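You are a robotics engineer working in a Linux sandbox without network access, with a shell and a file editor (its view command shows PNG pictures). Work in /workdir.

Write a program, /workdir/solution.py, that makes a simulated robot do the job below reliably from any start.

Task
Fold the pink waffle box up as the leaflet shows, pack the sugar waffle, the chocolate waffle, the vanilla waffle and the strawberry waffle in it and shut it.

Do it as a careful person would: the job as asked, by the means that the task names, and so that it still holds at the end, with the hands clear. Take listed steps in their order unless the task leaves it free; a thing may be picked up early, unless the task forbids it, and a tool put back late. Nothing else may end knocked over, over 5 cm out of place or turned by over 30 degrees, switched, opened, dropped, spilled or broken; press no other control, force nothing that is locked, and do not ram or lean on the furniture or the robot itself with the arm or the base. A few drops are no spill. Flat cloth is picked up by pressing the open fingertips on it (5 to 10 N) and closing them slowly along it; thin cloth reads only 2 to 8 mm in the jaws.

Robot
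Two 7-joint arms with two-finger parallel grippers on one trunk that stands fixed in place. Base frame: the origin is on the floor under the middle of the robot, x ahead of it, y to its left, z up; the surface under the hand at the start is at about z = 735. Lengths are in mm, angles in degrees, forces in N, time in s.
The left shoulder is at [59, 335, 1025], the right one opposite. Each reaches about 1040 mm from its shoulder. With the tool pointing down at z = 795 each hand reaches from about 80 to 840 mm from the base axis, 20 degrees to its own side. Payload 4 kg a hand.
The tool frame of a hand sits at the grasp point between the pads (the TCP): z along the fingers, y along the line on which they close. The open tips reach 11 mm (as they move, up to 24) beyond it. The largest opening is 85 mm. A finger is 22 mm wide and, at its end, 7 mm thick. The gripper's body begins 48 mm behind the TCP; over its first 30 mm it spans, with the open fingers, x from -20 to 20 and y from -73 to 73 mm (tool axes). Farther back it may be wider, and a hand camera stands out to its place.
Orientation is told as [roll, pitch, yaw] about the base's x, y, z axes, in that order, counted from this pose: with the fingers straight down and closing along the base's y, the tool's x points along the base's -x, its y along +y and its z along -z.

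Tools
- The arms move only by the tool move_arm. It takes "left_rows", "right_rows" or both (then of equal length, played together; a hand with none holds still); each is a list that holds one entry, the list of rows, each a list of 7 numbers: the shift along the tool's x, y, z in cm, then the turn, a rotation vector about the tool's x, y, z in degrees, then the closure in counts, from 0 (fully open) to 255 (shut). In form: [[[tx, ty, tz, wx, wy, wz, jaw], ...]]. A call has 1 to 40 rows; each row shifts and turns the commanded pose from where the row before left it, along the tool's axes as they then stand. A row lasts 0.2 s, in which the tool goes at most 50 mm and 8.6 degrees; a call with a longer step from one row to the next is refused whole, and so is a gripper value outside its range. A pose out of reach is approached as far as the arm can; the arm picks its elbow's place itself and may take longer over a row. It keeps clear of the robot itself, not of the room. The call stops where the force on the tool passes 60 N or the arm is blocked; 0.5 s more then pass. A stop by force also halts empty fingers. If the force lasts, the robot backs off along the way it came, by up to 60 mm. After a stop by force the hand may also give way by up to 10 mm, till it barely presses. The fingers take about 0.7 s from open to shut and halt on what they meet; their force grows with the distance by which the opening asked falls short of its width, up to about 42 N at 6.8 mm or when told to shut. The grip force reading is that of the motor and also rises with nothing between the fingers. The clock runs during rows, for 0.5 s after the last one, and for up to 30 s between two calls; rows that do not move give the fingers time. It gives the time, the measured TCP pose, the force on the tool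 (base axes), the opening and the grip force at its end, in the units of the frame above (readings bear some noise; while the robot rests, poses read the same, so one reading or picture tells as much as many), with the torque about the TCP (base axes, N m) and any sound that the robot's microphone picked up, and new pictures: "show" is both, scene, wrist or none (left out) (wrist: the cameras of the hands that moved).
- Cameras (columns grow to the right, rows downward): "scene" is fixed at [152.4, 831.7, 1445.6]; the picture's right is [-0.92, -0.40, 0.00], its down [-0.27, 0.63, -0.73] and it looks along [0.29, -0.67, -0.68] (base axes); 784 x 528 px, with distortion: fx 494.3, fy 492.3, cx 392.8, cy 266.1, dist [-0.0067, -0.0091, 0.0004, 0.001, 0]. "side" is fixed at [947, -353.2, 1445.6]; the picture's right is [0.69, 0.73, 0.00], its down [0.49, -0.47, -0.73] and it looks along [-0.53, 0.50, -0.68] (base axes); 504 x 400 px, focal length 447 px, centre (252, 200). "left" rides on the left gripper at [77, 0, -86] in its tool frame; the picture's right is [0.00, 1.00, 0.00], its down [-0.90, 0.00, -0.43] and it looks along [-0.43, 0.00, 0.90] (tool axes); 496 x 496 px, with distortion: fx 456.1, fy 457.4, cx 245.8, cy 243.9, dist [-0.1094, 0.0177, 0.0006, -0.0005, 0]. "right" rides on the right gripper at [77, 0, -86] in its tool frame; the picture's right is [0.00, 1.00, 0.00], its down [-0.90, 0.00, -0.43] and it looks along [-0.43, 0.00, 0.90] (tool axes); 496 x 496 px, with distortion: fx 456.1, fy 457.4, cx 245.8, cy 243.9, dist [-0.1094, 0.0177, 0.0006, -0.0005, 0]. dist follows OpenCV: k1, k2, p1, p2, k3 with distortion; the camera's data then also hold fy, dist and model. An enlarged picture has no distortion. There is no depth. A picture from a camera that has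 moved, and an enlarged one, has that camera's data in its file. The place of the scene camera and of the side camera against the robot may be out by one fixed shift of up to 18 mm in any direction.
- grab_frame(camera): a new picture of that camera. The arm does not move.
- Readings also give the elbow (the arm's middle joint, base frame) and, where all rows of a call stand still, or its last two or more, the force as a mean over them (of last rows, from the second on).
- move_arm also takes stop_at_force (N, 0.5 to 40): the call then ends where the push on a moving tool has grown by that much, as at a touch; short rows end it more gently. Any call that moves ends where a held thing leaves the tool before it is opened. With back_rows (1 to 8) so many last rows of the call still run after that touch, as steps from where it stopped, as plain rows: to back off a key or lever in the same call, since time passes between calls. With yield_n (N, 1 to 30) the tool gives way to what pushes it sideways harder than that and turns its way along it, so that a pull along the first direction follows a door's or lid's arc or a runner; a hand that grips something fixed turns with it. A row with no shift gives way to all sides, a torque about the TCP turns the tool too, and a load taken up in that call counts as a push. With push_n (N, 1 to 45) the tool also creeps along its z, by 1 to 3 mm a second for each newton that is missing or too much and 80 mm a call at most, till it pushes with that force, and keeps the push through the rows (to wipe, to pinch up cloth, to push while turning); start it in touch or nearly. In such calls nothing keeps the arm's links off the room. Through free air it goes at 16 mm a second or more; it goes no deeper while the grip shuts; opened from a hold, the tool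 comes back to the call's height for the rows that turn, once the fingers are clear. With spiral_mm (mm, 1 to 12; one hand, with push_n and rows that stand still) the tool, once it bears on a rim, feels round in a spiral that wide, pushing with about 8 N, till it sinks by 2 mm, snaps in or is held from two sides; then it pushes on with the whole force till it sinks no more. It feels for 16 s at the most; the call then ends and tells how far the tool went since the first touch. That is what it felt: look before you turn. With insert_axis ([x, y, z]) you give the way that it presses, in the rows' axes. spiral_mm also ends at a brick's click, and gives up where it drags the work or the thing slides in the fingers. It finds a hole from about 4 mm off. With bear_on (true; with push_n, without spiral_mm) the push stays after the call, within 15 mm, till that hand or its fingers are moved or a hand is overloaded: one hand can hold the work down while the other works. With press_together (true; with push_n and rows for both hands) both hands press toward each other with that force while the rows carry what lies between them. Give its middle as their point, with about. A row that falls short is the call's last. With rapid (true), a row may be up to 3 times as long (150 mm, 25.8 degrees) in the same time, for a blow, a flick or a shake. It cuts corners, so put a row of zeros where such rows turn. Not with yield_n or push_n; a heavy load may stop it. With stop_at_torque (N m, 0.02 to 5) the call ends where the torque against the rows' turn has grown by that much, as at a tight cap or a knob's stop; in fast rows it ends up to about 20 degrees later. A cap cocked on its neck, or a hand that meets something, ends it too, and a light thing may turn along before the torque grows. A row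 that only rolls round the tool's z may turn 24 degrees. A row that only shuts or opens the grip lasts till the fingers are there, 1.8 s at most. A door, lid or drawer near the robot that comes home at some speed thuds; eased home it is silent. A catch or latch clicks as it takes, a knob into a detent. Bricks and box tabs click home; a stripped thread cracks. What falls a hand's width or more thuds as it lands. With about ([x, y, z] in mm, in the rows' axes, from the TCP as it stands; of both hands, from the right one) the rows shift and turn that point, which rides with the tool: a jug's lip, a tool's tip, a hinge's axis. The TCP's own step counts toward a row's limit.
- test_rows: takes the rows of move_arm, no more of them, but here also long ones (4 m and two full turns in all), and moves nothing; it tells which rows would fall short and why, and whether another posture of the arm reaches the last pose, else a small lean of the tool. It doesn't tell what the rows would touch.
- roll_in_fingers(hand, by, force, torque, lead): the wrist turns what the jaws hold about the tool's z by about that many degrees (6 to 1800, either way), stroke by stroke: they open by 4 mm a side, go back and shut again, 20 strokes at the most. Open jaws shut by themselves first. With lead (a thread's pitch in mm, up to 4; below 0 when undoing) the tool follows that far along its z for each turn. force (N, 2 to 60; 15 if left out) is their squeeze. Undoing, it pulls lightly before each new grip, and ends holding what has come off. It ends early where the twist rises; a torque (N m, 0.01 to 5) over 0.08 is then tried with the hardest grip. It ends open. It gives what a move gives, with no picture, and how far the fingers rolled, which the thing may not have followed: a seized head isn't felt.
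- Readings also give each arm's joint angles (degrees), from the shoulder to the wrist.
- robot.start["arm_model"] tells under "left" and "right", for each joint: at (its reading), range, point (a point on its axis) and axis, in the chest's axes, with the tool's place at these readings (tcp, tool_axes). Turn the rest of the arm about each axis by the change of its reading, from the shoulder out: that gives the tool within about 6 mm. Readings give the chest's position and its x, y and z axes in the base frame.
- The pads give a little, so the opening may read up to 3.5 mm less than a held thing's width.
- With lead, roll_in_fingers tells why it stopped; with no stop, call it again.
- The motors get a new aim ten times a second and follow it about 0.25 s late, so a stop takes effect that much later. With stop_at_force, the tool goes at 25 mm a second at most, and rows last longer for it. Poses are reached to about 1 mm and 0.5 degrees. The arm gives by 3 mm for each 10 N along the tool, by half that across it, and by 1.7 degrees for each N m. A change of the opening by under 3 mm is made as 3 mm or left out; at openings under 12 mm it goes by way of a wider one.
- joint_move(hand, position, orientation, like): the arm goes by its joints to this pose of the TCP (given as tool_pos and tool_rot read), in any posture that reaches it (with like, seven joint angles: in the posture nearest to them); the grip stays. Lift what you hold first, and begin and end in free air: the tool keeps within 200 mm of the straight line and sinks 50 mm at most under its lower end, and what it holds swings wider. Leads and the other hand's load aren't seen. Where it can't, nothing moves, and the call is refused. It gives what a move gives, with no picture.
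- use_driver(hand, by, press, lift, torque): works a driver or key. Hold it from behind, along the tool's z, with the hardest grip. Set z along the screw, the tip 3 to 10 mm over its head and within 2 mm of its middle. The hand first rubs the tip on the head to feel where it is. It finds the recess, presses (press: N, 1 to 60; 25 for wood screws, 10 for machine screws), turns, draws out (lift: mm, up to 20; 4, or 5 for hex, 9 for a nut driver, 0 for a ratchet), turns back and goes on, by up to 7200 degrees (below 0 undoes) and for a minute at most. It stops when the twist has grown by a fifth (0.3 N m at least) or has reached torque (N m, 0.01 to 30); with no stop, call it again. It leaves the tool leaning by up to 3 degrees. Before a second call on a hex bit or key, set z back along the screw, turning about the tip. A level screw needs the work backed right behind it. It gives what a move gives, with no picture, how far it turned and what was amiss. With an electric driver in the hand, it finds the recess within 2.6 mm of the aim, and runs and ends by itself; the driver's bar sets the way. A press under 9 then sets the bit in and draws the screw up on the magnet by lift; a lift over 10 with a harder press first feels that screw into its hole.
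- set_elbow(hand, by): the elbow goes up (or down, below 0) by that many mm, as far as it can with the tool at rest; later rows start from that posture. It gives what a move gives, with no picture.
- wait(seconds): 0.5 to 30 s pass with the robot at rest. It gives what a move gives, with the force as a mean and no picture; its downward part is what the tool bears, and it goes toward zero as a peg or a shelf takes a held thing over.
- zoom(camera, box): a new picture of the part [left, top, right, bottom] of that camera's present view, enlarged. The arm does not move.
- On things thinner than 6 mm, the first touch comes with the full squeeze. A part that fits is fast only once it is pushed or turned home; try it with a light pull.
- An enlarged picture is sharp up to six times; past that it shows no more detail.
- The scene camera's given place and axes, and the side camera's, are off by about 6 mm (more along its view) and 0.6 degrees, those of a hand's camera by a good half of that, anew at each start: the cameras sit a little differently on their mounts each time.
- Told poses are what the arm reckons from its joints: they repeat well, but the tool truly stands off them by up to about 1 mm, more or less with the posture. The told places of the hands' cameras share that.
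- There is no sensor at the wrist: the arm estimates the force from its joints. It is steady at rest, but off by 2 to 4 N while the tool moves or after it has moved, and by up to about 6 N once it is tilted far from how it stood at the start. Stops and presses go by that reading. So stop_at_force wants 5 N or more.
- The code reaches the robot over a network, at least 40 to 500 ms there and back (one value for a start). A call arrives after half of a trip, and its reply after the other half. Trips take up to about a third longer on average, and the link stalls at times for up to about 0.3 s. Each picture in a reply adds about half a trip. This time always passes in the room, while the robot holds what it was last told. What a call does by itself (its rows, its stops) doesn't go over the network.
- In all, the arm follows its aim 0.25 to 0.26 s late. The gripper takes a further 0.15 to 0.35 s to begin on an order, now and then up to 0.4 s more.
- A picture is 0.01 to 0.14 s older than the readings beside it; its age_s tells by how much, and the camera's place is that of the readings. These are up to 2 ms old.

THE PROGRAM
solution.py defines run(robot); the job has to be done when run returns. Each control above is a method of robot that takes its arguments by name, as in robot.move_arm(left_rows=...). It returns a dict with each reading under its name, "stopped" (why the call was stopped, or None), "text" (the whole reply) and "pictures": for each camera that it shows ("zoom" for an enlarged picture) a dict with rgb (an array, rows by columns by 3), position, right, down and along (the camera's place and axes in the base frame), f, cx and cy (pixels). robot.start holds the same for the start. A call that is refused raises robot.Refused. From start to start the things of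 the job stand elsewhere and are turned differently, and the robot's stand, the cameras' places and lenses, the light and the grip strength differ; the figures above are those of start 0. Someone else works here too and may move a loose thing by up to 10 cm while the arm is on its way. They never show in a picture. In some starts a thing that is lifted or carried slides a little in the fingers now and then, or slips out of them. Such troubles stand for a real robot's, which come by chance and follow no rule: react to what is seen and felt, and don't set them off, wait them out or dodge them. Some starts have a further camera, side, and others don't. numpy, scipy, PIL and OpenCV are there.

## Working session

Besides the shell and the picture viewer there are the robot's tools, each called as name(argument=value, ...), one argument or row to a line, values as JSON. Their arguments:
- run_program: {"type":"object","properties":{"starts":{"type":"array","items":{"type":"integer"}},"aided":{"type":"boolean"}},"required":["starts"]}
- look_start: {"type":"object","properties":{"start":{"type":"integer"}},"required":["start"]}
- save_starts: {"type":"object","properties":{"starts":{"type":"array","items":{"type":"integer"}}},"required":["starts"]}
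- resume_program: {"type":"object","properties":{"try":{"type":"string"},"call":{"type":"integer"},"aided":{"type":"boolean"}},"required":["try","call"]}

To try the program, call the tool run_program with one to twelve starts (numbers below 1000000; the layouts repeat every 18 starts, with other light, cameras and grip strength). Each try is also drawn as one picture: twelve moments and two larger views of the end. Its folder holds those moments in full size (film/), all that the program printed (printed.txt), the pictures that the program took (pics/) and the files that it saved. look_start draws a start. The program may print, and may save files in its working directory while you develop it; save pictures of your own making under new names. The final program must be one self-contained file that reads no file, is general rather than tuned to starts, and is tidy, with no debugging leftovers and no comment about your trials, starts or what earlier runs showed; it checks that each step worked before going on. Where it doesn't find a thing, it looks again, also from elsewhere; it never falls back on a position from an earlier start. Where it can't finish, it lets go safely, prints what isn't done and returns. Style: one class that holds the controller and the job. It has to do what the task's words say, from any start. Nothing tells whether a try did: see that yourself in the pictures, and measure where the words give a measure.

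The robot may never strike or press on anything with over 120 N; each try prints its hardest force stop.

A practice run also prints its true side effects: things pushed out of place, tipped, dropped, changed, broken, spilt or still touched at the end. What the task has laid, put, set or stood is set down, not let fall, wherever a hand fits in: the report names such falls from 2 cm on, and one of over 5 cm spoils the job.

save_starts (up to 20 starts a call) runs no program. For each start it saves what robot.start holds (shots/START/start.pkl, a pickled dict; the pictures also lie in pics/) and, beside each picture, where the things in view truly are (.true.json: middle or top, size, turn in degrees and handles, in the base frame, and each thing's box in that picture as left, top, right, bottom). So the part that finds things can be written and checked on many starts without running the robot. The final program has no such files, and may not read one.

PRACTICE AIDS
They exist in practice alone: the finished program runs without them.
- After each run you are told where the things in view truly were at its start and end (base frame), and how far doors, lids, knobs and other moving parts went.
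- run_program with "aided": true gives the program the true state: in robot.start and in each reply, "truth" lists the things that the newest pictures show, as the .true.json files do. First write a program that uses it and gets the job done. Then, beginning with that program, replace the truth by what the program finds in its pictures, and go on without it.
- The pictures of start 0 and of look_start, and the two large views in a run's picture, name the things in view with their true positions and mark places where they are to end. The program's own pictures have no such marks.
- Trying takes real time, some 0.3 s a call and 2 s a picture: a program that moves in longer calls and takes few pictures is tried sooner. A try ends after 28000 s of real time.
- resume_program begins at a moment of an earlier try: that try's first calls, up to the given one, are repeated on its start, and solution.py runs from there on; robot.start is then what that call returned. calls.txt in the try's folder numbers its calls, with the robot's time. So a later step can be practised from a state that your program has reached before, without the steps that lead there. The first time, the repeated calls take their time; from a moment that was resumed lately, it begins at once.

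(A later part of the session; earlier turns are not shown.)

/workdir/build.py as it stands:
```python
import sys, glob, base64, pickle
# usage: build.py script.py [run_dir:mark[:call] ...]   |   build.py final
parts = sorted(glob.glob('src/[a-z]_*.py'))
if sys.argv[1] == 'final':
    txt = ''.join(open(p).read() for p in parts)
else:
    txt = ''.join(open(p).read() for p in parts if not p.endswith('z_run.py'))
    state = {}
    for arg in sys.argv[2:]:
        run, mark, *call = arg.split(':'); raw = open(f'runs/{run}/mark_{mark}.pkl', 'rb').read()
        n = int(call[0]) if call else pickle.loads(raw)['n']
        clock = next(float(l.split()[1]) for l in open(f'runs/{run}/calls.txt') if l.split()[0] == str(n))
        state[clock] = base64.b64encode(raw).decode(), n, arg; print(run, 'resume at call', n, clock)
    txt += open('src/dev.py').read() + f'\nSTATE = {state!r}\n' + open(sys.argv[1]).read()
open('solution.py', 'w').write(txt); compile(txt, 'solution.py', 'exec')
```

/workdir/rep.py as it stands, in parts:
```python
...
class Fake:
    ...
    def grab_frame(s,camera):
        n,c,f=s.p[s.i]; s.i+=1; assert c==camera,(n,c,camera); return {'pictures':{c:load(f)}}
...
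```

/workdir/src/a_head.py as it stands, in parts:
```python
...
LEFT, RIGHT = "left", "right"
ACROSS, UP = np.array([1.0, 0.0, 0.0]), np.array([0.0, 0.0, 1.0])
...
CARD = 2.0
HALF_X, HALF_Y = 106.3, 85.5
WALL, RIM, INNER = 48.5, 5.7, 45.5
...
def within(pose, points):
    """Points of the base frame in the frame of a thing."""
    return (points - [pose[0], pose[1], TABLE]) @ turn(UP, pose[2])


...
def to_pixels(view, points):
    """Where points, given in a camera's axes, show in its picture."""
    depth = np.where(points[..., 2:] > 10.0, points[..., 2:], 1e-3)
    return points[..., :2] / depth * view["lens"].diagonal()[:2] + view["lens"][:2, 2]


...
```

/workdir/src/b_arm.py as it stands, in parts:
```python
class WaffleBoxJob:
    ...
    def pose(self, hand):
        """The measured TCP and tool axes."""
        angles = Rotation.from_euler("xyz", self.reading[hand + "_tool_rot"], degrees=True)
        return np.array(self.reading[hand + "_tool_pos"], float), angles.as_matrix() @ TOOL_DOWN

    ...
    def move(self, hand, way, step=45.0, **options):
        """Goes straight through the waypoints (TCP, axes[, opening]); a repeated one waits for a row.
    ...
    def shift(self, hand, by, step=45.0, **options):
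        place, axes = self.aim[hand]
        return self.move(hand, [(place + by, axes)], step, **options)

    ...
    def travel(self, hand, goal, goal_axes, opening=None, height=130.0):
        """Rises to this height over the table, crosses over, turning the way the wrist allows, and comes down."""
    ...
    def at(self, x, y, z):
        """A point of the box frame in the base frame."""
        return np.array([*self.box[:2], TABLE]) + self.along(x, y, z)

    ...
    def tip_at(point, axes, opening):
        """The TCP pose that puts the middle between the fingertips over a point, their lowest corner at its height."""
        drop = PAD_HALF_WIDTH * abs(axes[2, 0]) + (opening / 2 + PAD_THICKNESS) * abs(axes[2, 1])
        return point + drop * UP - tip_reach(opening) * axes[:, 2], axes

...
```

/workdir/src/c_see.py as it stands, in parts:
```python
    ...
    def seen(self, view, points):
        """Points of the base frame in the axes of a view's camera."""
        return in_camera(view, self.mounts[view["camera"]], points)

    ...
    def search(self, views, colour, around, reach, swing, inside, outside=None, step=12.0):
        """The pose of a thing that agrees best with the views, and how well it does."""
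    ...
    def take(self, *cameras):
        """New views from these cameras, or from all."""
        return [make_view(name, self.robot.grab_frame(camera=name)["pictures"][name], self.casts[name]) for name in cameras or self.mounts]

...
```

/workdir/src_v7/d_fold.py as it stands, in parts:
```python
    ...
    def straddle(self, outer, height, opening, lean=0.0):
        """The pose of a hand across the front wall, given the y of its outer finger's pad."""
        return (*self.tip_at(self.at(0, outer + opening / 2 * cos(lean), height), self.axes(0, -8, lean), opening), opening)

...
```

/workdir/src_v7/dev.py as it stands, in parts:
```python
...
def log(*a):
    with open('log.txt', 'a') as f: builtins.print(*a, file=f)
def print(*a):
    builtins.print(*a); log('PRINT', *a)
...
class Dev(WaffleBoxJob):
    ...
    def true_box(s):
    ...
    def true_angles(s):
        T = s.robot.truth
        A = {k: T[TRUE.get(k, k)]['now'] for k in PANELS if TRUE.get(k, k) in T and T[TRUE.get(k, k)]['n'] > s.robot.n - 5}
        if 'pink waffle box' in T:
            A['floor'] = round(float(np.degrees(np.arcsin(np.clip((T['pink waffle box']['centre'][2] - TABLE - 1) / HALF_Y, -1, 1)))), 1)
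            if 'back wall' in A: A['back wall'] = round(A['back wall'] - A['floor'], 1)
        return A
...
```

```bash
cd /workdir && grep -E "^==|MOUNTS|MARK|DRAG|STEP|PRINT" runs/080_start4010/log.txt | cut -c1-260; awk '/MARK front ears/{f=1} f' runs/080_start4010/log.txt | sed 's/ q \[.*\] gap/ gap/' | head -60 | cut -c1-200
```

```text
== #20 survey ok=True box [423.1 200.8 -25.5] err [0.1 0.5 0.1] len 3060 wood [0 0 0 0]  cpu0.5
MOUNTS {'scene': [6.54, 6.11, 10.52, -0.28, -0.21, 0.01], 'right': [-0.31, 0.25, -0.42, -0.03, -0.03, 0.04], 'left': [1.92, 1.04, 0.73, -0.09, -0.1, -0.46], 'side': [-0.42, 12.38, 10.56, 0.41, -0.12, -0.09]}
@@ MARK survey call 20 clock 29.7
STEP far wall box [423.1 200.8 -25.5] margin [-0.5]
== #25 far wall ok=True box [422.8 201.  -25.6] err [-0.4  0.6 -0. ] len 3145 wood [0 0 0 0]  cpu0.5
== #32 far wall ok=True box [423.5 202.4 -25.6] err [-0.5  0.4  0.1] len 2935 wood [0 0 0 0]  cpu0.5
== #46 far wall ok=True box [422.9 202.  -25.5] err [-0.9 -0.1  0.2] len 3120 wood [0 0 0 0] fwa=83/81.4 cpu0.7
@@ MARK far wall call 46 clock 84.4
DRAG ['left', 106.3, 0.0, 90.0, 14.0] [422.9 202.  -25.5] -> [472. 220.   3.]
== #52 near wall ok=True box [422.3 202.1 -25.6] err [-1.5  0.1  0.1] len 2620 wood [0 0 0 0]  cpu0.5
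== #61 near wall ok=True box [471.9 220.6   3.2] err [-0.8  0.3  0.2] len 4055 wood [0 0 0 0]  cpu0.5
STEP near wall box [471.9 220.6   3.2] margin [17.5]
== #66 near wall ok=True box [472.  220.9   3.2] err [-0.8  0.5  0.2] len 3180 wood [0 2 0 0]  cpu0.5
== #73 near wall ok=True box [472.5 221.7   3.2] err [-0.5  0.5 -0. ] len 3300 wood [0 0 0 0]  cpu0.4
== #88 near wall ok=True box [475.2 221.4   3. ] err [-0.8  0.3 -0.3] len 3630 wood [0 0 0 0] nwa=84/82.1 cpu0.6
@@ MARK near wall call 88 clock 154.3
STEP back ears box [475.2 221.4   3. ] margin [15.]
== #93 back ears ok=True box [475.3 221.5   3. ] err [-0.9  0.3 -0.1] len 3050 wood [0 2 0 0]  cpu0.5
== #100 back ears ok=True box [475.7 222.1   3. ] err [-0.9  0.7  0.1] len 3125 wood [0 0 0 0]  cpu0.4
== #115 back ears ok=True box [475.4 221.6   3.1] err [-1.   0.3  0.1] len 3825 wood [0 0 0 0] fbe=84/? nbe=88/? cpu0.9
@@ MARK back ears call 115 clock 201.1
STEP front ears box [475.4 221.6   3.1] margin [18.8]
== #120 front ears ok=True box [475.3 221.8   3.1] err [-1.1  0.4  0.1] len 2915 wood [0 0 0 0]  cpu0.5
== #127 front ears ok=True box [475.4 221.8   3.1] err [-1.   0.4  0.1] len 2835 wood [0 0 0 0]  cpu0.5
== #142 front ears ok=True box [474.9 221.4   3. ] err [-1.1  0.  -0.1] len 4040 wood [0 0 0 0] ffe=88/85.3 nfe=88/86.7 cpu0.8
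@@ MARK front ears call 142 clock 251.4
STEP front wall box [474.9 221.4   3. ] margin [20.]
== #147 front wall ok=True box [474.8 221.5   3.1] err [-1.   0.1  0. ] len 3165 wood [0 0 0 0]  cpu0.5
== #154 front wall ok=True box [475.  221.6   3.1] err [-0.9  0.2  0. ] len 3060 wood [0 0 0 0]  cpu0.5
PRINT Trying again: the inner wall's tabs have not clicked home.
== #188 front wall ok=True box [474.6 223.1   3. ] err [-1.2  0.5 -0. ] len 4705 wood [0 0 0 0] fwa=53/51.6 rim=22/39.5 iwa=84/65.4 cpu1.0
STEP front wall box [474.6 223.1   3. ] margin [21.4]
== #193 front wall ok=True box [474.4 223.2   3. ] err [-1.5  0.5 -0. ] len 3740 wood [0 0 0 0] rim=22/39.5 iwa=84/65.4 cpu0.5
== #200 front wall ok=True box [474.4 223.1   3. ] err [-1.4  0.5 -0. ] len 3610 wood [0 0 0 0] iwa=84/65.3 cpu0.5
PRINT Trying again: the inner wall's tabs have not clicked home.
== #228 front wall ok=True box [473.3 220.8   3. ] err [-1.3  0.4  0. ] len 4705 wood [0 0 0 0] fwa=53/51.9 rim=23/31.0 iwa=78/71.5 cpu1.0
STEP front wall box [473.3 220.8   3. ] margin [18.7]
== #233 front wall ok=True box [473.2 220.8   3. ] err [-1.5  0.4 -0. ] len 3735 wood [0 0 0 0] rim=23/31.0 iwa=78/71.5 cpu0.5
== #240 front wall ok=True box [473.1 220.8   3. ] err [-1.5  0.4  0. ] len 3660 wood [0 0 0 0] iwa=78/71.5 cpu0.5
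PRINT Trying again: the fingers met something at the front wall.
== #259 front wall ok=True box [472.  245.1   2.9] err [-1.4  0.4 -0.1] len 4690 wood [0 0 0 0] fwa=54/52.1 rim=0/30.4 iwa=98/71.4 cpu1.7
STEP front wall box [472.  245.1   2.9] margin [31.7]
== #264 front wall ok=True box [471.8 245.3   3. ] err [-1.3  0.6  0. ] len 3940 wood [0 0 0 0] rim=0/30.4 iwa=98/71.4 cpu0.5
== #271 front wall ok=True box [472.  245.3   3. ] err [-1.2  0.7 -0. ] len 3885 wood [0 0 0 0] iwa=98/71.4 cpu0.5
PRINT Trying again: the inner wall's tabs have not clicked home.
== #299 front wall ok=True box [471.2 245.5   2.7] err [-0.8  0.3 -0.1] len 4190 wood [0 0 0 0] fwa=53/52.1 rim=61/31.0 iwa=37/72.6 cpu1.6
PRINT TROUBLE the step 'front wall' did not succeed
@@ MARK front ears call 142 clock 251.4
STEP front wall box [474.9 221.4   3. ] margin [20.]
#143 258s l tip [ 0.6 87.  83.5] lag [-0.6  1.  -0.1] att [ 0 10  0] F [0.2 0.7 1.9] w85.2 g0.0 gap267 
== #147 front wall ok=True box [474.8 221.5   3.1] err [-1.   0.1  0. ] len 3165 wood [0 0 0 0]  cpu0.5
#148 261s l tip [-0.  87.2  6.5] lag [0.1 0.7 0.4] att [ 0 10  0] F [-0.4 -0.8  0.6] w85.2 g0.0 gap269 
#149 262s l tip [ 0.6 87.1  3.9] lag [-0.4  0.8  3. ] att [0 9 0] F [-9.9  1.3 34. ] w85.5 g0.8 gap268 
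#150 264s l tip [ 0.6 87.2  3.7] lag [-6.8  2.2  3.2] att [0 8 0] F [ 0.3 -0.6 32.6] w85.5 g0.4 gap268 
== #154 front wall ok=True box [475.  221.6   3.1] err [-0.9  0.2  0. ] len 3060 wood [0 0 0 0]  cpu0.5
#155 268s r tip [  -0.1 -206.1    5.2] lag [ 0.2 -0.2 -0.2] att [-85   0   0] F [-0.5  0.3  0.5] w60.3 g0.2 gap293 
#156 269s r tip [  -0.  -206.7    0.5] lag [ 0.1  0.4 -5.5] att [-86   0   0] F [-0.7 -0.5  1.2] w60.3 g0.0 gap294 touch
#157 271s r tip [   1.2 -200.4    0.5] lag [-1.2  6.5 -0.2] att [-86   1   0] F [ -1.7 -11.5   4.1] w60.9 g0.1 gap286 
#158 272s r tip [   0.9 -200.5    0.4] lag [-0.9  3.3 -0.1] att [-86   1   0] F [-0.6 -7.   3.4] w60.9 g0.4 gap286 
#159 279s r tip [   0.6 -103.9   80.2] lag [-0.6 -0.1 -1.5] att [-90   0   0] F [ 1.3 -3.4  3.1] w60.3 g0.2 gap193 
#161 284s r tip [  -0.2 -211.    55. ] lag [ 0.2 -0.4  0. ] att [-90   0   0] F [-0.7  0.9  0.3] w60.3 g0.1 gap299 
#162 288s r tip [   0.2 -213.2   56.3] lag [-0.2  0.3  0.3] att [ 0 -8  0] F [-0.9  0.4  0.9] w46.5 g0.0 gap304 
#163 292s r tip [  0.1 -72.8  56.2] lag [-0.2 -1.5 -3.5] att [ 0 -8 -1] F [ 0.6 -0.8  6.2] w46.8 g0.5 gap167 
#164 295s r tip [  0.8 -68.4  10.6] lag [-1.   0.9 -1. ] att [ 0 -8  0] F [ 1.3 -0.5  2. ] w38.4 g2.3 gap159 STOP stopped in row 10 (right hand): the held thing left the tool; the commanded pose is no
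#165 296s r tip [  0.9 -68.2  10.5] lag [-0.9  0.6 -0.9] att [ 0 -8  0] F [ 0.6 -3.   2.7] w38.7 g3.3 gap158 
#166 300s r tip [  0.5 -83.4  13.1] lag [-0.5  0.6  4.4] att [ 0 -8  1] F [ 2.9  1.2 -7.7] w8.1 g15.2 gap174 
#167 306s r tip [  2.9 -83.3  18.8] lag [ -2.6   0.7 -11.3] att [ 0 -9  0] F [-3.3 -3.9 18.6] w8.1 g13.2 gap172 
#168 309s r tip [  0.1 -81.6  80.9] lag [-0.1 -1.   0.6] att [ 0 -8  0] F [-0.5  0.4 -0.4] w30.0 g0.0 gap174 
#169 311s r tip [ -0.1 -81.9  60.6] lag [ 0.  -0.9  0.9] att [0 0 0] F [-0.4  0.3  0.4] w0.0 g22.6 gap169 
#170 312s r tip [  0.2 -82.   60.5] lag [-0.2 -0.8  1. ] att [0 0 0] F [-0.3  0.5  0.1] w0.0 g23.2 gap170 
#171 314s r tip [  0.6 -80.4  51.1] lag [-0.5 -2.3 -6.6] att [0 0 0] F [-3.6 -0.1 10.9] w0.0 g22.2 gap168 
#172 315s r tip [  0.5 -79.7  50.3] lag [ -0.4  -2.9 -17.8] att [0 0 0] F [-8.3 -5.6 28.6] w0.0 g19.1 gap168 
#173 317s r tip [  0.4 -81.6  61.3] lag [-0.4 -1.2  0.2] att [0 0 0] F [-3.4  0.8 -0.2] w0.0 g22.7 gap169 
PRINT Trying again: the inner wall's tabs have not clicked home.
#174 318s l tip [ 0.2 87.  31.5] lag [-0.2  0.8 20.8] att [ 0 10  0] F [-1.8 -0.5  0. ] w85.2 g0.1 gap170 
#175 319s l tip [ 0.2 86.8 31.4] lag [0.  0.2 0.1] att [ 0 10  0] F [-1.8 -0.6 -0.3] w85.2 g0.1 gap169 
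#176 321s l tip [  0.4  87.  100.1] lag [-0.2  0.  -0.4] att [ 0 10  0] F [-1.  -0.3  0.4] w85.2 g0.1 gap168 
#177 323s r tip [ -0.  -82.8  60.5] lag [ 0.9  1.  -0.3] att [0 0 0] F [-2.8  0.7 -0.6] w12.0 g0.0 gap170 
#178 324s r tip [ -0.  -82.6  86.3] lag [ 0.8  0.8 -0.2] att [0 0 0] F [-0.2 -0.4 -0.1] w12.0 g0.1 gap169 
#179 328s l tip [ -0.1 226.  240.7] lag [ 0.  -0.4 -0.2] att [90  0 25] F [-2.2 -0.5  0.2] w85.2 g0.1 gap353 
#180 331s r tip [  -0.3 -115.2  227.5] lag [ 0.3  1.3 -1. ] att [-90   0 -35] F [ 0.7 -0.  -0.7] w85.2 g0.0 gap452 
#181 333s l tip [  0.1 225.5 240.6] lag [-0.2  0.1 -0.1] att [90  0 25] F [-2.  -1.3  0.6] w85.2 g0.0 gap451 
#182 334s r tip [   0.  -114.   226.3] lag [-0.  -0.   0.1] att [-90   0 -35] F [-1.   0.2  0. ] w85.2 g0.1 gap449 
#183 336s l tip [  0.2 225.4 240.6] lag [-0.2  0.2 -0.1] att [90  0 25] F [-2.2 -1.   1. ] w85.2 g0.0 gap449 
#184 337s r tip [   0.  -113.9  226.3] lag [-0.  -0.1  0.1] att [-90   0 -35] F [-0.7  0.3  0.1] w85.2 g0.0 gap449 
== #188 front wall ok=True box [474.6 223.1   3. ] err [-1.2  0.5 -0. ] len 4705 wood [0 0 0 0] fwa=53/51.6 rim=22/39.5 iwa=84/65.4 cpu1.0
STEP front wall box [474.6 223.1   3. ] margin [21.4]
#189 343s l tip [-0.2 87.  83.3] lag [0.2 1.  0.1] att [ 0 10  0] F [-0.4 -0.7 -0.9] w85.2 g0.1 gap270 
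== #193 front wall ok=True box [474.4 223.2   3. ] err [-1.5  0.5 -0. ] len 3740 wood [0 0 0 0] rim=22/39.5 iwa=84/65.4 cpu0.5
#194 346s l tip [ 0.6 87.1  6.9] lag [-0.3  0.8  0. ] att [ 0 10  0] F [ 0.7 -0.3  0.8] w85.2 g0.1 gap272 
#195 348s l tip [ 1.  87.4  3.8] lag [-0.6  0.6  3.1] att [0 9 0] F [-9.4 -0.6 34.5] w85.5 g0.8 gap270 
#196 349s l tip [ 1.1 87.3  3.6] lag [-7.6  0.5  3.3] att [0 8 0] F [ 2.3 -0.2 32.3] w85.5 g1.0 gap268 
== #200 front wall ok=True box [474.4 223.1   3. ] err [-1.4  0.5 -0. ] len 3610 wood [0 0 0 0] iwa=84/65.3 cpu0.5
#201 355s r tip [  -0.2 -158.5   36.4] lag [ 0.2 -0.1  0.3] att [  0  -8 -35] F [ 0.1 -0.2  1.9] w40.8 g0.1 gap318 
#202 360s r tip [ -1.2 -68.   35.1] lag [ 1.   0.1 -0.2] att [ 0 -8  0] F [-1.4 -2.2  1.3] w49.2 g21.8 gap161 
#203 363s r tip [ -1.  -67.5  13.2] lag [ 0.9 -0.  -3.3] att [ 0 -8  0] F [-3.2 -3.4  6.5] w40.8 g10.3 gap158 
#204 367s r tip [ -3.  -83.6  12.8] lag [2.9 0.9 4.8] att [ 0 -8  0] F [-3.7 -2.5 -0.7] w18.0 g21.0 gap172 
#205 369s r tip [  2.  -71.6  13.3] lag [-2.   3.9 -3.5] att [ 0 -8  0] F [-0.3 -7.7  6.6] w39.6 g4.7 gap161 
#206 373s r tip [  1.3 -87.3  13.3] lag [-1.3  4.5  4.2] att [ 0 -8  1] F [ 2.8 -5.3 -5.1] w8.1 g15.6 gap175 
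#207 379s r tip [  2.5 -87.4  11.4] lag [-2.4  4.8 -3.9] att [ 0 -8  0] F [-1.1 -9.7 11.1] w8.1 g18.1 gap176 
#208 382s r tip [  0.1 -81.5  80.5] lag [-0.1 -0.9  1. ] att [ 0 -8  0] F [-0.5 -0.2 -0.7] w30.0 g0.0 gap174 
#209 384s r tip [ -0.3 -81.7  60.5] lag [ 0.3 -0.9  1. ] att [0 0 0] F [ 0.3 -0.4  3.6] w0.0 g23.4 gap170 
#210 385s r tip [ -0.2 -81.6  60.7] lag [ 0.2 -0.9  0.8] att [0 0 0] F [ 0.7 -0.5  2.9] w0.0 g23.6 gap170 
#211 387s r tip [ -0.2 -79.7  51.2] lag [ 0.2 -2.7 -6.7] att [ 0  0 -1] F [-3.1 -0.1 12.4] w0.0 g19.3 gap169 
#212 389s r tip [ -0.1 -78.7  50.7] lag [  0.2  -3.6 -18.2] att [ 0  0 -1] F [-8.3 -4.2 28.8] w0.0 g19.0 gap168 
#213 390s r tip [  0.2 -81.7  61.6] lag [-0.2 -0.8 -0.1] att [0 0 0] F [-0.2  0.   0.8] w0.0 g23.0 gap170 
PRINT Trying again: the inner wall's tabs have not clicked home.
```

```bash
cd /workdir && cat > frontstats.py <<'E'
import glob,re,sys
for run in sorted(r for p in sys.argv[1:] for r in glob.glob(f'runs/{p}_start*')):
    try: t=open(run+'/log.txt').read()
    except: continue
    if 'STEP front wall' not in t: continue
    t=t[t.index('STEP front wall'):]; t=t[:t.index('MARK front wall')] if 'MARK front wall' in t else t
    L=[l for l in t.split('\n') if ' r tip' in l or 'HEARD' in l or 'PRINT' in l]
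    err=re.findall(r'err \[(.*?)\]',t)[1]
    out=[]; on=False
    for l in L:
        if 'HEARD' in l: out.append('CLICK%d'%l.count('click')); continue
        if 'PRINT' in l: out.append('FAIL'); break
        tip=list(map(float,re.search(r'tip \[(.*?)\]',l)[1].split())); F=list(map(float,re.search(r'F \[(.*?)\]',l)[1].split())); w=float(re.search(r' w([\d.-]+)',l)[1]); g=float(re.search(r' g([\d.-]+)',l)[1])
        if 44<w<50 and tip[1]>-90: on=True
        if on and w<80 and tip[2]<58: out.append(f'y{tip[1]:.0f} z{tip[2]:.0f} F{F[1]:.0f},{F[2]:.0f} w{w:.0f}|')
    print(run[5:],'[',' '.join(err.split()),']',' '.join(out))
E
python3 frontstats.py 056 060 079 080
```

```text
056_start2016 [ 0.2 -0.2 0.2 ] y-72 z56 F1,4 w46| y-67 z11 F-0,4 w39| y-82 z14 F5,-9 w8| y-82 z26 F-8,26 w8| y-82 z51 F-1,8 w0| CLICK2
056_start2017 [ 0. -0.4 0.2 ] y-72 z54 F1,4 w46| y-66 z10 F0,3 w38| y-81 z13 F6,-10 w8| y-81 z21 F-6,23 w8| CLICK2
056_start2018 [ -0.9 0. -0.1 ] y-73 z55 F1,4 w47| y-67 z12 F-1,6 w39| y-82 z13 F2,-5 w8| y-82 z19 F-5,17 w8| CLICK2
056_start2019 [ -0.6 0.1 -0. ] y-72 z56 F2,4 w47| y-68 z15 F-3,8 w40| y-84 z12 F2,-7 w8| y-83 z18 F-8,15 w8| CLICK2
056_start2020 [ -0. -0.8 0.1 ] y-73 z55 F-0,5 w46| y-67 z12 F-2,4 w39| y-82 z13 F4,-8 w8| y-82 z27 F-10,35 w8| CLICK2
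056_start2021 [ 0.2 -0.7 0.1 ] y-72 z54 F2,6 w47| y-67 z13 F2,1 w39| y-67 z12 F3,3 w38| y-82 z14 F6,-10 w8| y-82 z24 F-7,27 w8| CLICK2
056_start2022 [ -1.2 -0.4 -0.2 ] y-73 z56 F0,4 w47| y-67 z11 F-1,2 w39| y-82 z14 F4,-9 w8| y-82 z20 F-6,18 w8| CLICK2
056_start2023 [ -0.1 -1.8 -0.2 ] y-72 z55 F-2,5 w47| y-66 z11 F0,0 w38| y-66 z11 F1,1 w38| y-81 z13 F6,-9 w8| y-81 z26 F-7,29 w8| CLICK2
056_start2024 [ -1.2 -0.2 -0.2 ] y-73 z55 F1,6 w46| y-68 z12 F-2,7 w38| y-83 z12 F6,-6 w8| y-82 z19 F-6,18 w8| CLICK2
060_start2025 [ 0.6 1. -0.1 ] y-72 z55 F-0,4 w47| y-68 z12 F-2,2 w38| y-68 z12 F-2,4 w38| y-84 z14 F2,-6 w8| y-83 z22 F-8,22 w8| CLICK2
060_start2026 [ -0.1 -0. -0.2 ] y-72 z55 F1,5 w46| y-68 z12 F-2,6 w38| y-83 z12 F7,-7 w8| y-82 z27 F-9,28 w8| y-82 z50 F1,9 w0| CLICK2
060_start2027 [ -0. -0. 0. ] y-71 z56 F-1,7 w48| y-69 z11 F-3,4 w34| y-74 z14 F14,-8 w41| y-71 z8 F-5,2 w42| y-87 z14 F-6,-2 w8| y-87 z16 F-12,18 w8| y-80 z52 F-3,13 w0| CLICK2
060_start2028 [ -1.8 0.2 0.3 ] y-74 z53 F0,5 w47| y-68 z11 F-1,8 w42| y-83 z9 F4,-8 w8| y-83 z15 F-4,16 w8| CLICK2 y-83 z58 F0,-1 w0| y-83 z58 F0,-1 w0| y-83 z58 F0,-1 w0|
060_start2029 [ 0.1 0.5 -0.2 ] y-72 z54 F1,5 w47| y-67 z10 F-2,3 w40| y-83 z13 F-2,-7 w8| y-83 z18 F-7,18 w8| CLICK2
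060_start2030 [ 0.4 -0.1 0.1 ] y-72 z55 F2,5 w47| y-67 z12 F1,0 w39| y-67 z11 F1,2 w38| y-82 z13 F4,-9 w8| y-82 z22 F-6,22 w8| CLICK2
060_start2031 [ -0.1 -0.7 0. ] y-72 z55 F-0,3 w47| y-66 z12 F-2,4 w39| y-82 z12 F4,-8 w8| y-82 z18 F-4,15 w8| CLICK2
060_start2032 [ -1.5 -0.1 0. ] y-72 z55 F-0,3 w46| y-67 z12 F-3,4 w39| y-83 z12 F2,-6 w8| y-83 z26 F-13,30 w8| y-81 z51 F-2,10 w0| CLICK2
060_start2033 [ -0.1 -0.1 -0. ] y-72 z55 F1,4 w46| y-67 z10 F0,2 w38| y-82 z13 F4,-10 w8| y-82 z23 F-6,27 w8| CLICK2
079_start3017 [ -0.4 0.3 -0.3 ] y-72 z54 F2,7 w46| y-67 z22 F0,3 w38| y-67 z13 F-1,7 w38| y-82 z14 F4,-5 w8| y-82 z18 F-5,19 w8| CLICK2
079_start4014 [ -0.4 -0.5 -0.1 ] y-72 z55 F-0,5 w46| y-67 z12 F-3,5 w39| y-82 z12 F1,-8 w8| y-82 z25 F-11,28 w8| CLICK2
079_start4015 [ -1.6 -1. 0.2 ] y-72 z55 F0,6 w46| y-67 z9 F-3,3 w37| y-82 z13 F3,-9 w8| y-82 z26 F-11,32 w8| CLICK2
079_start4033 [ 1. 0.1 -0.1 ] y-72 z55 F-0,4 w47| y-67 z12 F-3,7 w39| y-83 z12 F3,-7 w8| y-83 z18 F-7,20 w8| CLICK2
079_start4043 [ -1.2 -0. -0.2 ] y-73 z54 F-2,5 w47| y-67 z9 F-1,2 w40| y-83 z11 F3,-8 w8| y-83 z14 F-5,16 w8| CLICK2
079_start4067 [ -0.5 -0. -0.2 ] y-72 z53 F1,3 w46| y-68 z11 F-1,5 w38| y-83 z12 F1,-7 w8| y-83 z19 F-4,23 w8| CLICK2
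079_start4074 [ -0.1 0.2 0.2 ] y-72 z55 F-6,7 w46| y-68 z12 F-1,4 w39| y-68 z12 F-2,7 w39| y-83 z13 F-2,-2 w8| y-84 z18 F-10,19 w8| y-81 z51 F-5,12 w0| CLICK2
079_start4096 [ -0.3 -0.5 -0. ] y-72 z55 F0,5 w46| y-68 z12 F-2,8 w38| y-82 z12 F3,-6 w8| y-82 z26 F-10,29 w8| y-81 z51 F-3,12 w0| CLICK2
079_start4099 [ -0.9 -0.1 -0.2 ] y-72 z55 F1,7 w46| y-66 z11 F-1,7 w39| y-82 z13 F2,-7 w8| y-82 z18 F-6,20 w8| CLICK2
079_start4104 [ -1. -0.7 -0. ] y-71 z54 F0,7 w46| y-67 z19 F-3,3 w38| y-68 z14 F-3,7 w37| y-82 z13 F3,-6 w8| y-82 z21 F-6,22 w8| CLICK2
079_start4113 [ -0. 0.2 -0. ] y-72 z55 F-3,4 w47| y-68 z12 F-5,6 w40| y-83 z14 F-3,-7 w8| y-83 z17 F-4,16 w8| CLICK2
080_start4001 [ -0.7 -1. 0.2 ] y-73 z55 F1,5 w46| y-66 z9 F3,-0 w44| y-68 z8 F-1,-1 w40| y-83 z12 F6,-8 w8| y-83 z23 F-7,24 w8| CLICK2
080_start4010 [ -0.9 0.2 0. ] y-73 z56 F-1,6 w47| y-68 z11 F-0,2 w38| y-68 z10 F-3,3 w39| y-83 z13 F1,-8 w8| y-83 z19 F-4,19 w8| y-80 z51 F-0,11 w0| y-80 z50 F-6,29 w0| FAIL
080_start4034 [ -0.5 0.3 -0.1 ] y-70 z58 F2,7 w48| y-68 z13 F-4,6 w40| y-84 z13 F1,-5 w8| y-84 z15 F-5,13 w8| CLICK2
080_start4063 [ -0.3 -0.3 0. ] y-73 z54 F-1,6 w46| y-67 z17 F1,-1 w46| y-68 z11 F-0,1 w38| y-82 z14 F2,-6 w8| y-82 z27 F-10,29 w8| y-82 z52 F-1,9 w0| CLICK2
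080_start4072 [ -0.8 -0.2 0.1 ] y-72 z55 F0,4 w47| y-67 z11 F-2,4 w39| y-82 z13 F4,-8 w8| y-82 z16 F-3,16 w8| CLICK2
080_start4086 [ -1. -0.4 0. ] y-72 z55 F-0,4 w47| y-67 z11 F-1,4 w39| y-82 z12 F3,-9 w8| y-82 z20 F-7,19 w8| CLICK2
```

```bash
cd /workdir && ls runs/080_start4010/pics | awk -F_ '$1>=185 && $1<=200' | grep png | tr '\n' ' ' && python3 - <<'E'
import cv2,numpy as np,glob
r='runs/080_start4010/pics/'
fs=sorted(f for f in glob.glob(r+'*.png') if 185<=int(f.split('/')[-1][:3])<=200 and ('left' in f or 'right' in f))
print(fs)
ims=[cv2.imread(f) for f in fs[:6]]
cv2.imwrite('/tmp/b.png',np.vstack([np.hstack(ims[:3]),np.hstack(ims[3:6])]))
E
sed -n '/### 163 /,/### 174 /p' runs/080_start4010/texts.txt | grep -vE "^(left_|right_(joint|elbow|tool_rot)|chest)" | head -70
```

```text
[]
### 163 move_arm
clock: 291.8
right_tool_pos: [476.1, 148.6, 811.9]
right_wrist_force: [0.6, -0.8, 6.2]
right_torque: [0.32, 0.14, 0.24]
right_width: 46.8
right_gripper_force: 0.5
right joints allow a turn about the tool's z of: [340.0, -80.0]
### 164 move_arm
clock: 295.1
right_tool_pos: [476.5, 153.2, 767.5]
right_wrist_force: [1.3, -0.4, 2.0]
right_torque: [0.07, 0.2, 0.2]
right_width: 38.4
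right_gripper_force: 2.3
right joints allow a turn about the tool's z of: [340.0, -80.0]
stopped in row 10 (right hand): the held thing left the tool; the commanded pose is now the measured one
### 165 move_arm
clock: 296.0
right_tool_pos: [476.4, 153.5, 767.4]
right_wrist_force: [0.8, -3.0, 2.7]
right_torque: [0.09, 0.06, 0.2]
right_width: 38.7
right_gripper_force: 3.3
right joints allow a turn about the tool's z of: [340.0, -80.0]
### 166 move_arm
clock: 299.7
right_tool_pos: [476.6, 138.5, 771.7]
right_wrist_force: [2.8, 1.4, -7.7]
right_mean force: [2.99, 1.49, -7.62]
right_torque: [-0.19, -0.17, 0.04]
right_width: 8.1
right_gripper_force: 15.2
right joints allow a turn about the tool's z of: [340.0, -80.0]
### 167 move_arm
clock: 305.6
right_tool_pos: [478.7, 138.5, 777.4]
right_wrist_force: [-3.1, -4.1, 18.6]
right_torque: [-0.21, -0.05, 0.24]
right_width: 8.1
right_gripper_force: 13.2
right joints allow a turn about the tool's z of: [340.0, -80.0]
### 168 move_arm
clock: 309.1
right_tool_pos: [476.2, 140.1, 838.7]
right_wrist_force: [-0.5, 0.4, -0.4]
right_torque: [-0.07, 0.04, 0.01]
right_width: 30.0
right_gripper_force: 0.0
right joints allow a turn about the tool's z of: [340.0, -80.0]
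### 169 move_arm
clock: 310.7
right_tool_pos: [479.3, 140.0, 819.3]
right_wrist_force: [-0.4, 0.3, 0.4]
right_torque: [-0.06, 0.11, 0.17]
right_width: 0.0
right_gripper_force: 22.6
right joints allow a turn about the tool's z of: [330.0, -70.0]
### 170 move_arm
clock: 312.0
right_tool_pos: [479.5, 139.9, 819.2]
right_wrist_force: [-0.3, 0.5, 0.1]
right_mean force: [-0.26, 0.56, 0.14]
right_torque: [-0.06, 0.07, 0.17]
right_width: 0.0
right_gripper_force: 23.2
right joints allow a turn about the tool's z of: [330.0, -70.0]
### 171 move_arm
clock: 313.9
right_tool_pos: [479.8, 141.4, 809.8]Traceback (most recent call last):
  File "<stdin>", line 6, in <module>
    return _nx.concatenate(arrs, 1, dtype=dtype, casting=casting)
           ~~~~~~~~~~~~~~~^^^^^^^^^^^^^^^^^^^^^^^^^^^^^^^^^^^^^^^
ValueError: need at least one array to concatenate
```

View /tmp/b.png

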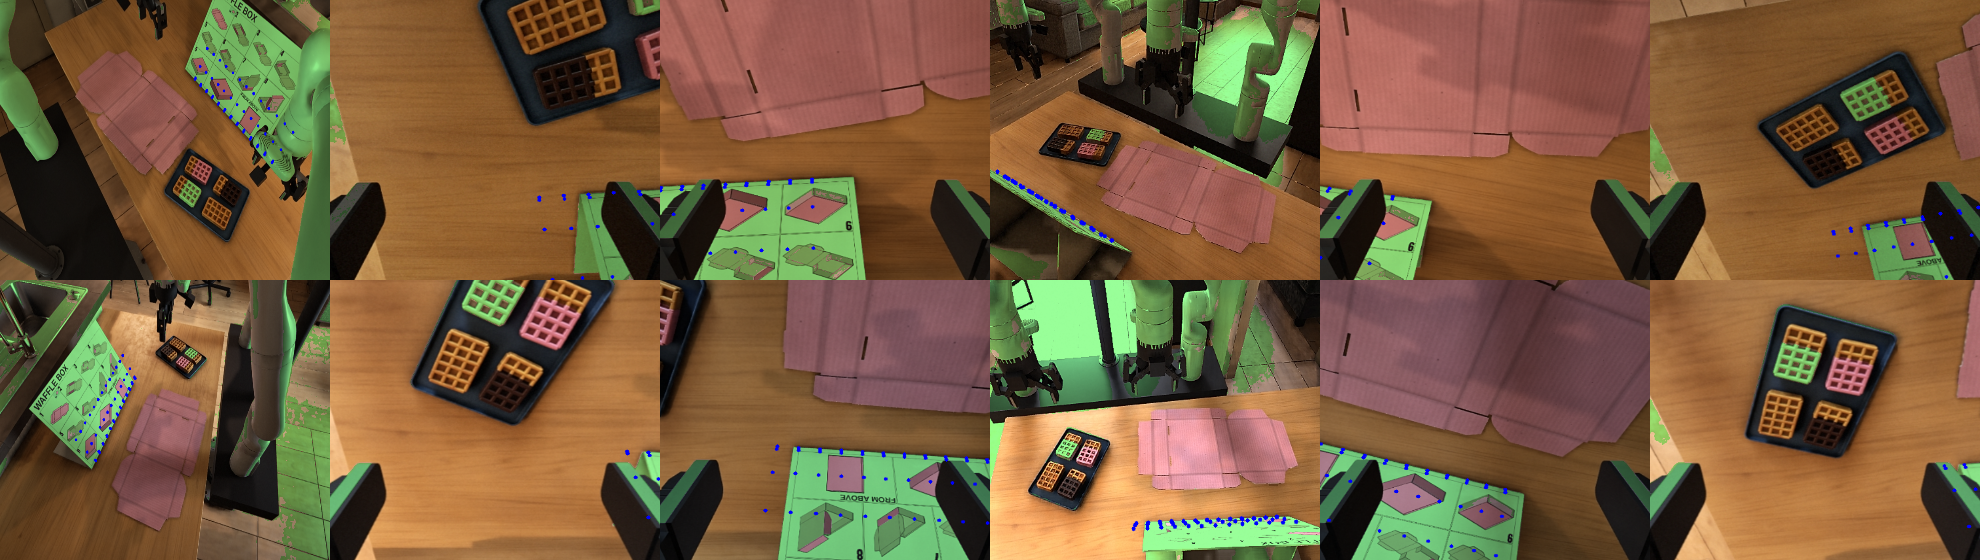

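```bash
cd /workdir && cat > exp2.py <<'E'
def pk(j, tag, cams=('scene', 'side')):
    for c in cams: j.robot.grab_frame(camera=c)
    A = j.true_angles(); T = j.robot.truth; t = j.true_box()
    pos = {k: np.round(within(t, np.array(T[k]['centre'])), 1).tolist() for k in ('wall top', 'inner wall', 'right front ear', 'left front ear') if k in T and T[k]['n'] > j.robot.n - 4}
    log('   PK', tag, {k: A.get(k) for k in ('front wall', 'rim', 'inner wall', 'far wall', 'near wall', 'far front ear', 'near front ear', 'floor')}, pos)
def script(j):
    hand = RIGHT; self = j; j.clicks = 0
    pk(j, 'rolled')
    outer = -HALF_Y - CARD / 2
    place, axes = self.aim[hand]
    way = [(np.r_[place[:2], self.straddle(outer, 36.0, 46.0)[0][2]], axes, 46.0), self.straddle(outer, 30.0, 38.0)]
    self.move(hand, way + [self.straddle(outer, 8.0, 38.0)], step=5.0, stop_at_force=22.0); pk(j, 'down')
    way = [self.straddle(outer, 8.0, opening) for opening in np.linspace(34, 4, 7)]
    self.move(hand, way + [self.straddle(outer + 2.0, height, 4.0) for height in (8, 8, 10, 12, 14, 16, 16, 16)]); pk(j, 'pinch1')
    way = [self.straddle(outer - 6.0, height, 20.0) for height in (16, 16, 16, 16, 25, 34, 34, 30)]
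    self.move(hand, way); pk(j, 'opened')
    self.move(hand, [self.straddle(outer + 2.0, height, 4.0) for height in (26, 22, 18, 14, 10, 6, 6)]); pk(j, 'pinch2')
    for c in ('scene', 'side'):
        v = j.take(c)[0]; p = to_pixels(v, j.seen(v, j.at(0, -85, 25)))
        j.robot.zoom(camera=c, box=[int(p[0] - 90), int(p[1] - 70), int(p[0] + 90), int(p[1] + 70)])
    place, axes = self.pose(hand)
    self.move(hand, [(place, axes)] * 2 + [(place, axes, 30.0)] * 4); pk(j, 'released')
    self.move(hand, [self.straddle(outer - 11.0, 80.0, 30.0)]); pk(j, 'up')
    over = self.tip_at(self.at(0, -HALF_Y + RIM / 2, WALL + 13), self.axes(0), 0.0)
    self.travel(hand, *over, 0.0, height=70.0)
    self.move(hand, [over] * 3); pk(j, 'over')
    for depth in (17.0, 12.0):
        self.shift(hand, -depth * UP, step=3.0, stop_at_force=25.0); pk(j, 'press')
    self.move(hand, [over], step=15.0); pk(j, 'end')
E
python3 build.py exp2.py 080_start4010:front_ears:163; grep -n "r tip" runs/080_start4086/log.txt | grep " w4[67]" | head -5 | cut -c1-80
```

```text
080_start4010 resume at call 163 291.8
108:#160 276s r tip [  -0.6 -212.4   55.8] lag [ 0.5 -0.6  0.8] att [ 0 -8  0] F
109:#161 280s r tip [ -0.7 -72.2  54.8] lag [ 0.6 -2.1 -2.1] att [ 0 -8 -1] F [-
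```

resume_program(
  try="080_start4010",
  call=163,
  aided=true,
)

```text
start 4010: the program ran to its end; ended at 324 s after 37 calls; force stops 0; side effects: waffle box is still touched; waffle box back is still touched; waffle box lid is still touched; picture: runs/081_start4010/film.png
truly, at the start (base frame, mm): pink waffle box middle [423.0, 200.0, 736.0], turned -26.0 degrees; sugar waffle middle [478.0, -133.0, 749.0], turned 70.0 degrees; pink waffle box inside top [424.0, 202.0, 737.0], turned -26.0 degrees; chocolate waffle middle [408.0, -105.0, 749.0], turned 65.0 degrees; vanilla waffle middle [435.0, -239.0, 749.0], turned 67.0 degrees; strawberry waffle middle [365.0, -210.0, 749.0], turned 71.0 degrees; waffle tray middle [422.0, -172.0, 741.0], turned -22.0 degrees; pink waffle box right side middle [541.0, 144.0, 736.0], turned to 0.0 degrees (shut 90.0, open 0.0); pink waffle box right back ear middle [588.0, 243.0, 736.0], turned to 0.0 degrees (shut 90.0, open 0.0); pink waffle box right front ear middle [493.0, 43.0, 736.0], turned to -0.0 degrees (shut 90.0, open 0.0); pink waffle box back wall middle [471.0, 300.0, 736.0], turned to -0.0 degrees (shut 90.0, open 0.0); pink waffle box front wall middle [376.0, 101.0, 736.0], turned to -0.0 degrees (shut 90.0, open 0.0); waffle box leaflet middle [783.0, 145.0, 868.0], turned -79.0 degrees; pink waffle box wall top middle [364.0, 77.0, 736.0], turned to -0.0 degrees (shut 90.0, open 0.0); pink waffle box inner wall middle [353.0, 53.0, 736.0], turned to -0.0 degrees (shut 90.0, open 0.0); pink waffle box right lid wing middle [627.0, 345.0, 736.0], turned to 0.0 degrees (shut 90.0, open 0.0)
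truly, at the end (base frame, mm): pink waffle box middle [476.0, 221.0, 736.0], turned 3.0 degrees; sugar waffle middle [478.0, -133.0, 749.0], turned 70.0 degrees; pink waffle box inside top [476.0, 223.0, 737.0], turned 3.0 degrees; chocolate waffle middle [408.0, -105.0, 749.0], turned 65.0 degrees; vanilla waffle middle [435.0, -239.0, 749.0], turned 67.0 degrees; strawberry waffle middle [365.0, -210.0, 749.0], turned 71.0 degrees; pink waffle box back wall middle [470.0, 331.0, 736.0], turned to -0.0 degrees (shut 90.0, open 0.0); pink waffle box wall top middle [481.0, 138.0, 785.0], turned to 88.3 degrees (shut 90.0, open 0.0); pink waffle box inner wall middle [480.0, 142.0, 761.0], turned to 90.8 degrees (shut 90.0, open 0.0); pink waffle box front wall middle [481.0, 136.0, 761.0], turned to 89.4 degrees (shut 90.0, open 0.0); pink waffle box right back ear middle [551.0, 310.0, 761.0], turned to 86.1 degrees (shut 90.0, open 0.0); pink waffle box left back ear middle [391.0, 302.0, 761.0], turned to 85.5 degrees (shut 90.0, open 0.0); pink waffle box right front ear middle [558.0, 143.0, 761.0], turned to 89.6 degrees (shut 90.0, open 0.0); pink waffle box lid middle [464.0, 436.0, 736.0], turned to 0.1 degrees (shut 90.0, open 0.0); pink waffle box right side middle [582.0, 227.0, 761.0], turned to 89.2 degrees (shut 90.0, open 0.0); pink waffle box left side middle [370.0, 215.0, 761.0], turned to 89.2 degrees (shut 90.0, open 0.0)
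truly, parts that move: pink waffle box right side turns from 90 (shut) to 0 (open) degrees: 0 at the start, 0 to 138.3 on the way, 89.2 at the end; pink waffle box right back ear turns from 90 (shut) to 0 (open) degrees: 0 at the start, -5.2 to 148.9 on the way, 86.1 at the end; pink waffle box right front ear turns from 90 (shut) to 0 (open) degrees: -0 at the start, -5.2 to 146.9 on the way, 89.6 at the end; pink waffle box back wall turns from 90 (shut) to 0 (open) degrees: -0 at the start, -0 to 1.6 on the way, -0 at the end; pink waffle box front wall turns from 90 (shut) to 0 (open) degrees: -0 at the start, -0 to 91 on the way, 89.4 at the end; pink waffle box wall top turns from 90 (shut) to 0 (open) degrees: -0 at the start, -0 to 97.2 on the way, 88.3 at the end; pink waffle box inner wall turns from 90 (shut) to 0 (open) degrees: -0 at the start, -0 to 107.7 on the way, 90.8 at the end; pink waffle box right lid wing turns from 90 (shut) to 0 (open) degrees: 0 at the start, 0 to 0 on the way, 0 at the end
```

```bash
cd /workdir && sed 's/ q \[.*\] gap/ gap/' runs/081_start4010/log.txt | cut -c1-330; ls runs/081_start4010/pics | grep zoom
```

```text
   PK rolled {'front wall': 91.0, 'rim': 59.0, 'inner wall': 28.8, 'far wall': 84.7, 'near wall': 84.7, 'far front ear': 97.2, 'near front ear': 97.2, 'floor': 0.0} {'wall top': [-0.5, -82.5, 51.0], 'inner wall': [-0.0, -55.5, 53.0], 'right front ear': [79.8, -78.8, 28.0], 'left front ear': [-79.4, -79.2, 28.0]}
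#166 295s r tip [ -0.6 -68.6   6.2] lag [0.5 0.9 3.4] att [ 0 -8  0] F [0.9 0.8 3.6] w38.7 g2.1 gap159 
   PK down {'front wall': 88.9, 'rim': 97.2, 'inner wall': 41.7, 'far wall': 90.0, 'near wall': 90.0, 'far front ear': 89.6, 'near front ear': 97.2, 'floor': 0.0} {'wall top': [-0.5, -83.5, 49.0], 'inner wall': [-0.5, -64.5, 31.0], 'right front ear': [76.6, -82.7, 25.0]}
#169 300s r tip [ -0.5 -83.5  10.2] lag [0.4 0.6 7.2] att [ 0 -8  1] F [ 0.1  6.4 -8.8] w8.1 g13.5 gap173 
   PK pinch1 {'front wall': 89.8, 'rim': 72.6, 'inner wall': 107.7, 'far wall': 88.6, 'near wall': 88.6, 'far front ear': 89.6, 'near front ear': None, 'floor': 2.0} {'wall top': [-0.6, -81.3, 55.0], 'inner wall': [-0.5, -79.3, 32.0], 'right front ear': [77.4, -82.7, 31.0]}
#172 304s r tip [  0.3 -83.9  27.8] lag [-0.4  1.2  3.7] att [ 0 -8  1] F [-0.4 -1.1  0.8] w20.1 g0.2 gap174 
   PK opened {'front wall': 89.6, 'rim': 75.2, 'inner wall': 103.7, 'far wall': 88.6, 'near wall': 88.6, 'far front ear': 89.6, 'near front ear': None, 'floor': 0.0} {'wall top': [-0.7, -83.3, 51.0], 'inner wall': [-0.5, -79.3, 27.0], 'right front ear': [77.4, -82.7, 26.0]}
#175 307s r tip [ -0.4 -83.2  19.6] lag [  0.5   0.5 -12.1] att [ 0 -8  0] F [-8.2 -8.5 27.5] w8.1 g22.8 gap173 
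   PK pinch2 {'front wall': 90.5, 'rim': 81.6, 'inner wall': 98.9, 'far wall': 88.9, 'near wall': 88.9, 'far front ear': 90.0, 'near front ear': None, 'floor': 0.0} {'wall top': [-0.7, -82.3, 50.0], 'inner wall': [-0.6, -80.3, 27.0], 'right front ear': [77.4, -82.7, 26.0]}
#182 311s r tip [ -0.4 -84.8  16.3] lag [-0.2  1.3  4.1] att [ 0 -8  1] F [-0.4  0.6  0.2] w30.0 g0.1 gap173 
   PK released {'front wall': 89.5, 'rim': 82.2, 'inner wall': 96.9, 'far wall': 89.0, 'near wall': 89.0, 'far front ear': 89.6, 'near front ear': 90.0, 'floor': 0.0} {'wall top': [-0.7, -83.3, 50.0], 'inner wall': [-0.5, -79.3, 27.0], 'right front ear': [77.4, -82.7, 26.0]}
#185 313s r tip [  0.1 -84.1  77.6] lag [-0.2  1.4  3.9] att [ 0 -8  0] F [-1.2 -0.  -0.1] w30.0 g0.1 gap176 
   PK up {'front wall': 89.5, 'rim': 82.2, 'inner wall': 96.9, 'far wall': 89.0, 'near wall': 89.0, 'far front ear': 89.6, 'near front ear': None, 'floor': 0.0} {'wall top': [-0.7, -83.3, 50.0], 'inner wall': [-0.5, -79.3, 27.0], 'right front ear': [77.4, -82.7, 26.0]}
#188 316s r tip [ -0.4 -84.   57.6] lag [0.3 1.1 3.9] att [0 0 1] F [-0.7 -1.8  0.9] w0.0 g22.7 gap173 
#189 317s r tip [ -0.2 -84.   58.1] lag [0.2 1.1 3.4] att [0 0 1] F [-0.7 -1.8  0.8] w0.0 g22.8 gap173 
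   PK over {'front wall': 89.5, 'rim': 82.2, 'inner wall': 96.9, 'far wall': 89.0, 'near wall': 89.0, 'far front ear': 89.6, 'near front ear': None, 'floor': 0.0} {'wall top': [-0.7, -83.3, 50.0], 'inner wall': [-0.5, -79.3, 27.0], 'right front ear': [77.4, -82.7, 26.0]}
#192 320s r tip [  0.3 -83.5  50.6] lag [-0.3  0.7 -6.1] att [0 0 0] F [-4.4 -5.7 14.4] w0.0 g19.0 gap172 
   PK press {'front wall': 90.5, 'rim': 82.3, 'inner wall': 96.8, 'far wall': 89.0, 'near wall': 89.0, 'far front ear': 90.2, 'near front ear': None, 'floor': 0.0} {'wall top': [-0.7, -82.3, 50.0], 'inner wall': [-0.5, -79.3, 27.0], 'right front ear': [77.4, -82.7, 26.0]}
#195 322s r tip [  0.3 -83.3  50.1] lag [ -0.3   0.5 -17.6] att [0 0 0] F [ -7.9 -10.   31.5] w0.0 g18.6 gap171 
   PK press {'front wall': 90.6, 'rim': 88.0, 'inner wall': 91.1, 'far wall': 89.2, 'near wall': 89.2, 'far front ear': 90.1, 'near front ear': None, 'floor': 0.0} {'wall top': [-0.7, -82.3, 50.0], 'inner wall': [-0.5, -79.3, 26.0], 'right front ear': [77.4, -82.7, 26.0]}
#198 324s r tip [ -0.1 -84.2  58.4] lag [0.1 1.4 3.1] att [0 0 0] F [-0.5 -0.7 -1.9] w0.0 g22.6 gap172 
   PK end {'front wall': 89.4, 'rim': 88.3, 'inner wall': 90.8, 'far wall': 89.2, 'near wall': 89.2, 'far front ear': 89.6, 'near front ear': None, 'floor': 0.0} {'wall top': [0.3, -83.3, 50.0], 'inner wall': [-0.5, -79.3, 26.0], 'right front ear': [77.4, -82.7, 26.0]}
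210_zoom.json
210_zoom.png
212_zoom.json
212_zoom.png
```

```bash
cd /workdir && grep -n -i "click\|heard" runs/081_start4010/texts.txt runs/080_start4010/texts.txt runs/080_start4086/texts.txt | head; awk '/^###/{n=$0} /heard/{print n, $0}' runs/081_start4010/texts.txt; python3 - <<'E'
import cv2,numpy as np
a=[cv2.imread(f'/workdir/runs/081_start4010/pics/{n}_zoom.png') for n in (210,212)]
cv2.imwrite('/tmp/b.png',np.hstack([cv2.resize(i,(770,600)) for i in a]))
E
```

```text
runs/080_start4086/texts.txt:2067:heard: click, click
```

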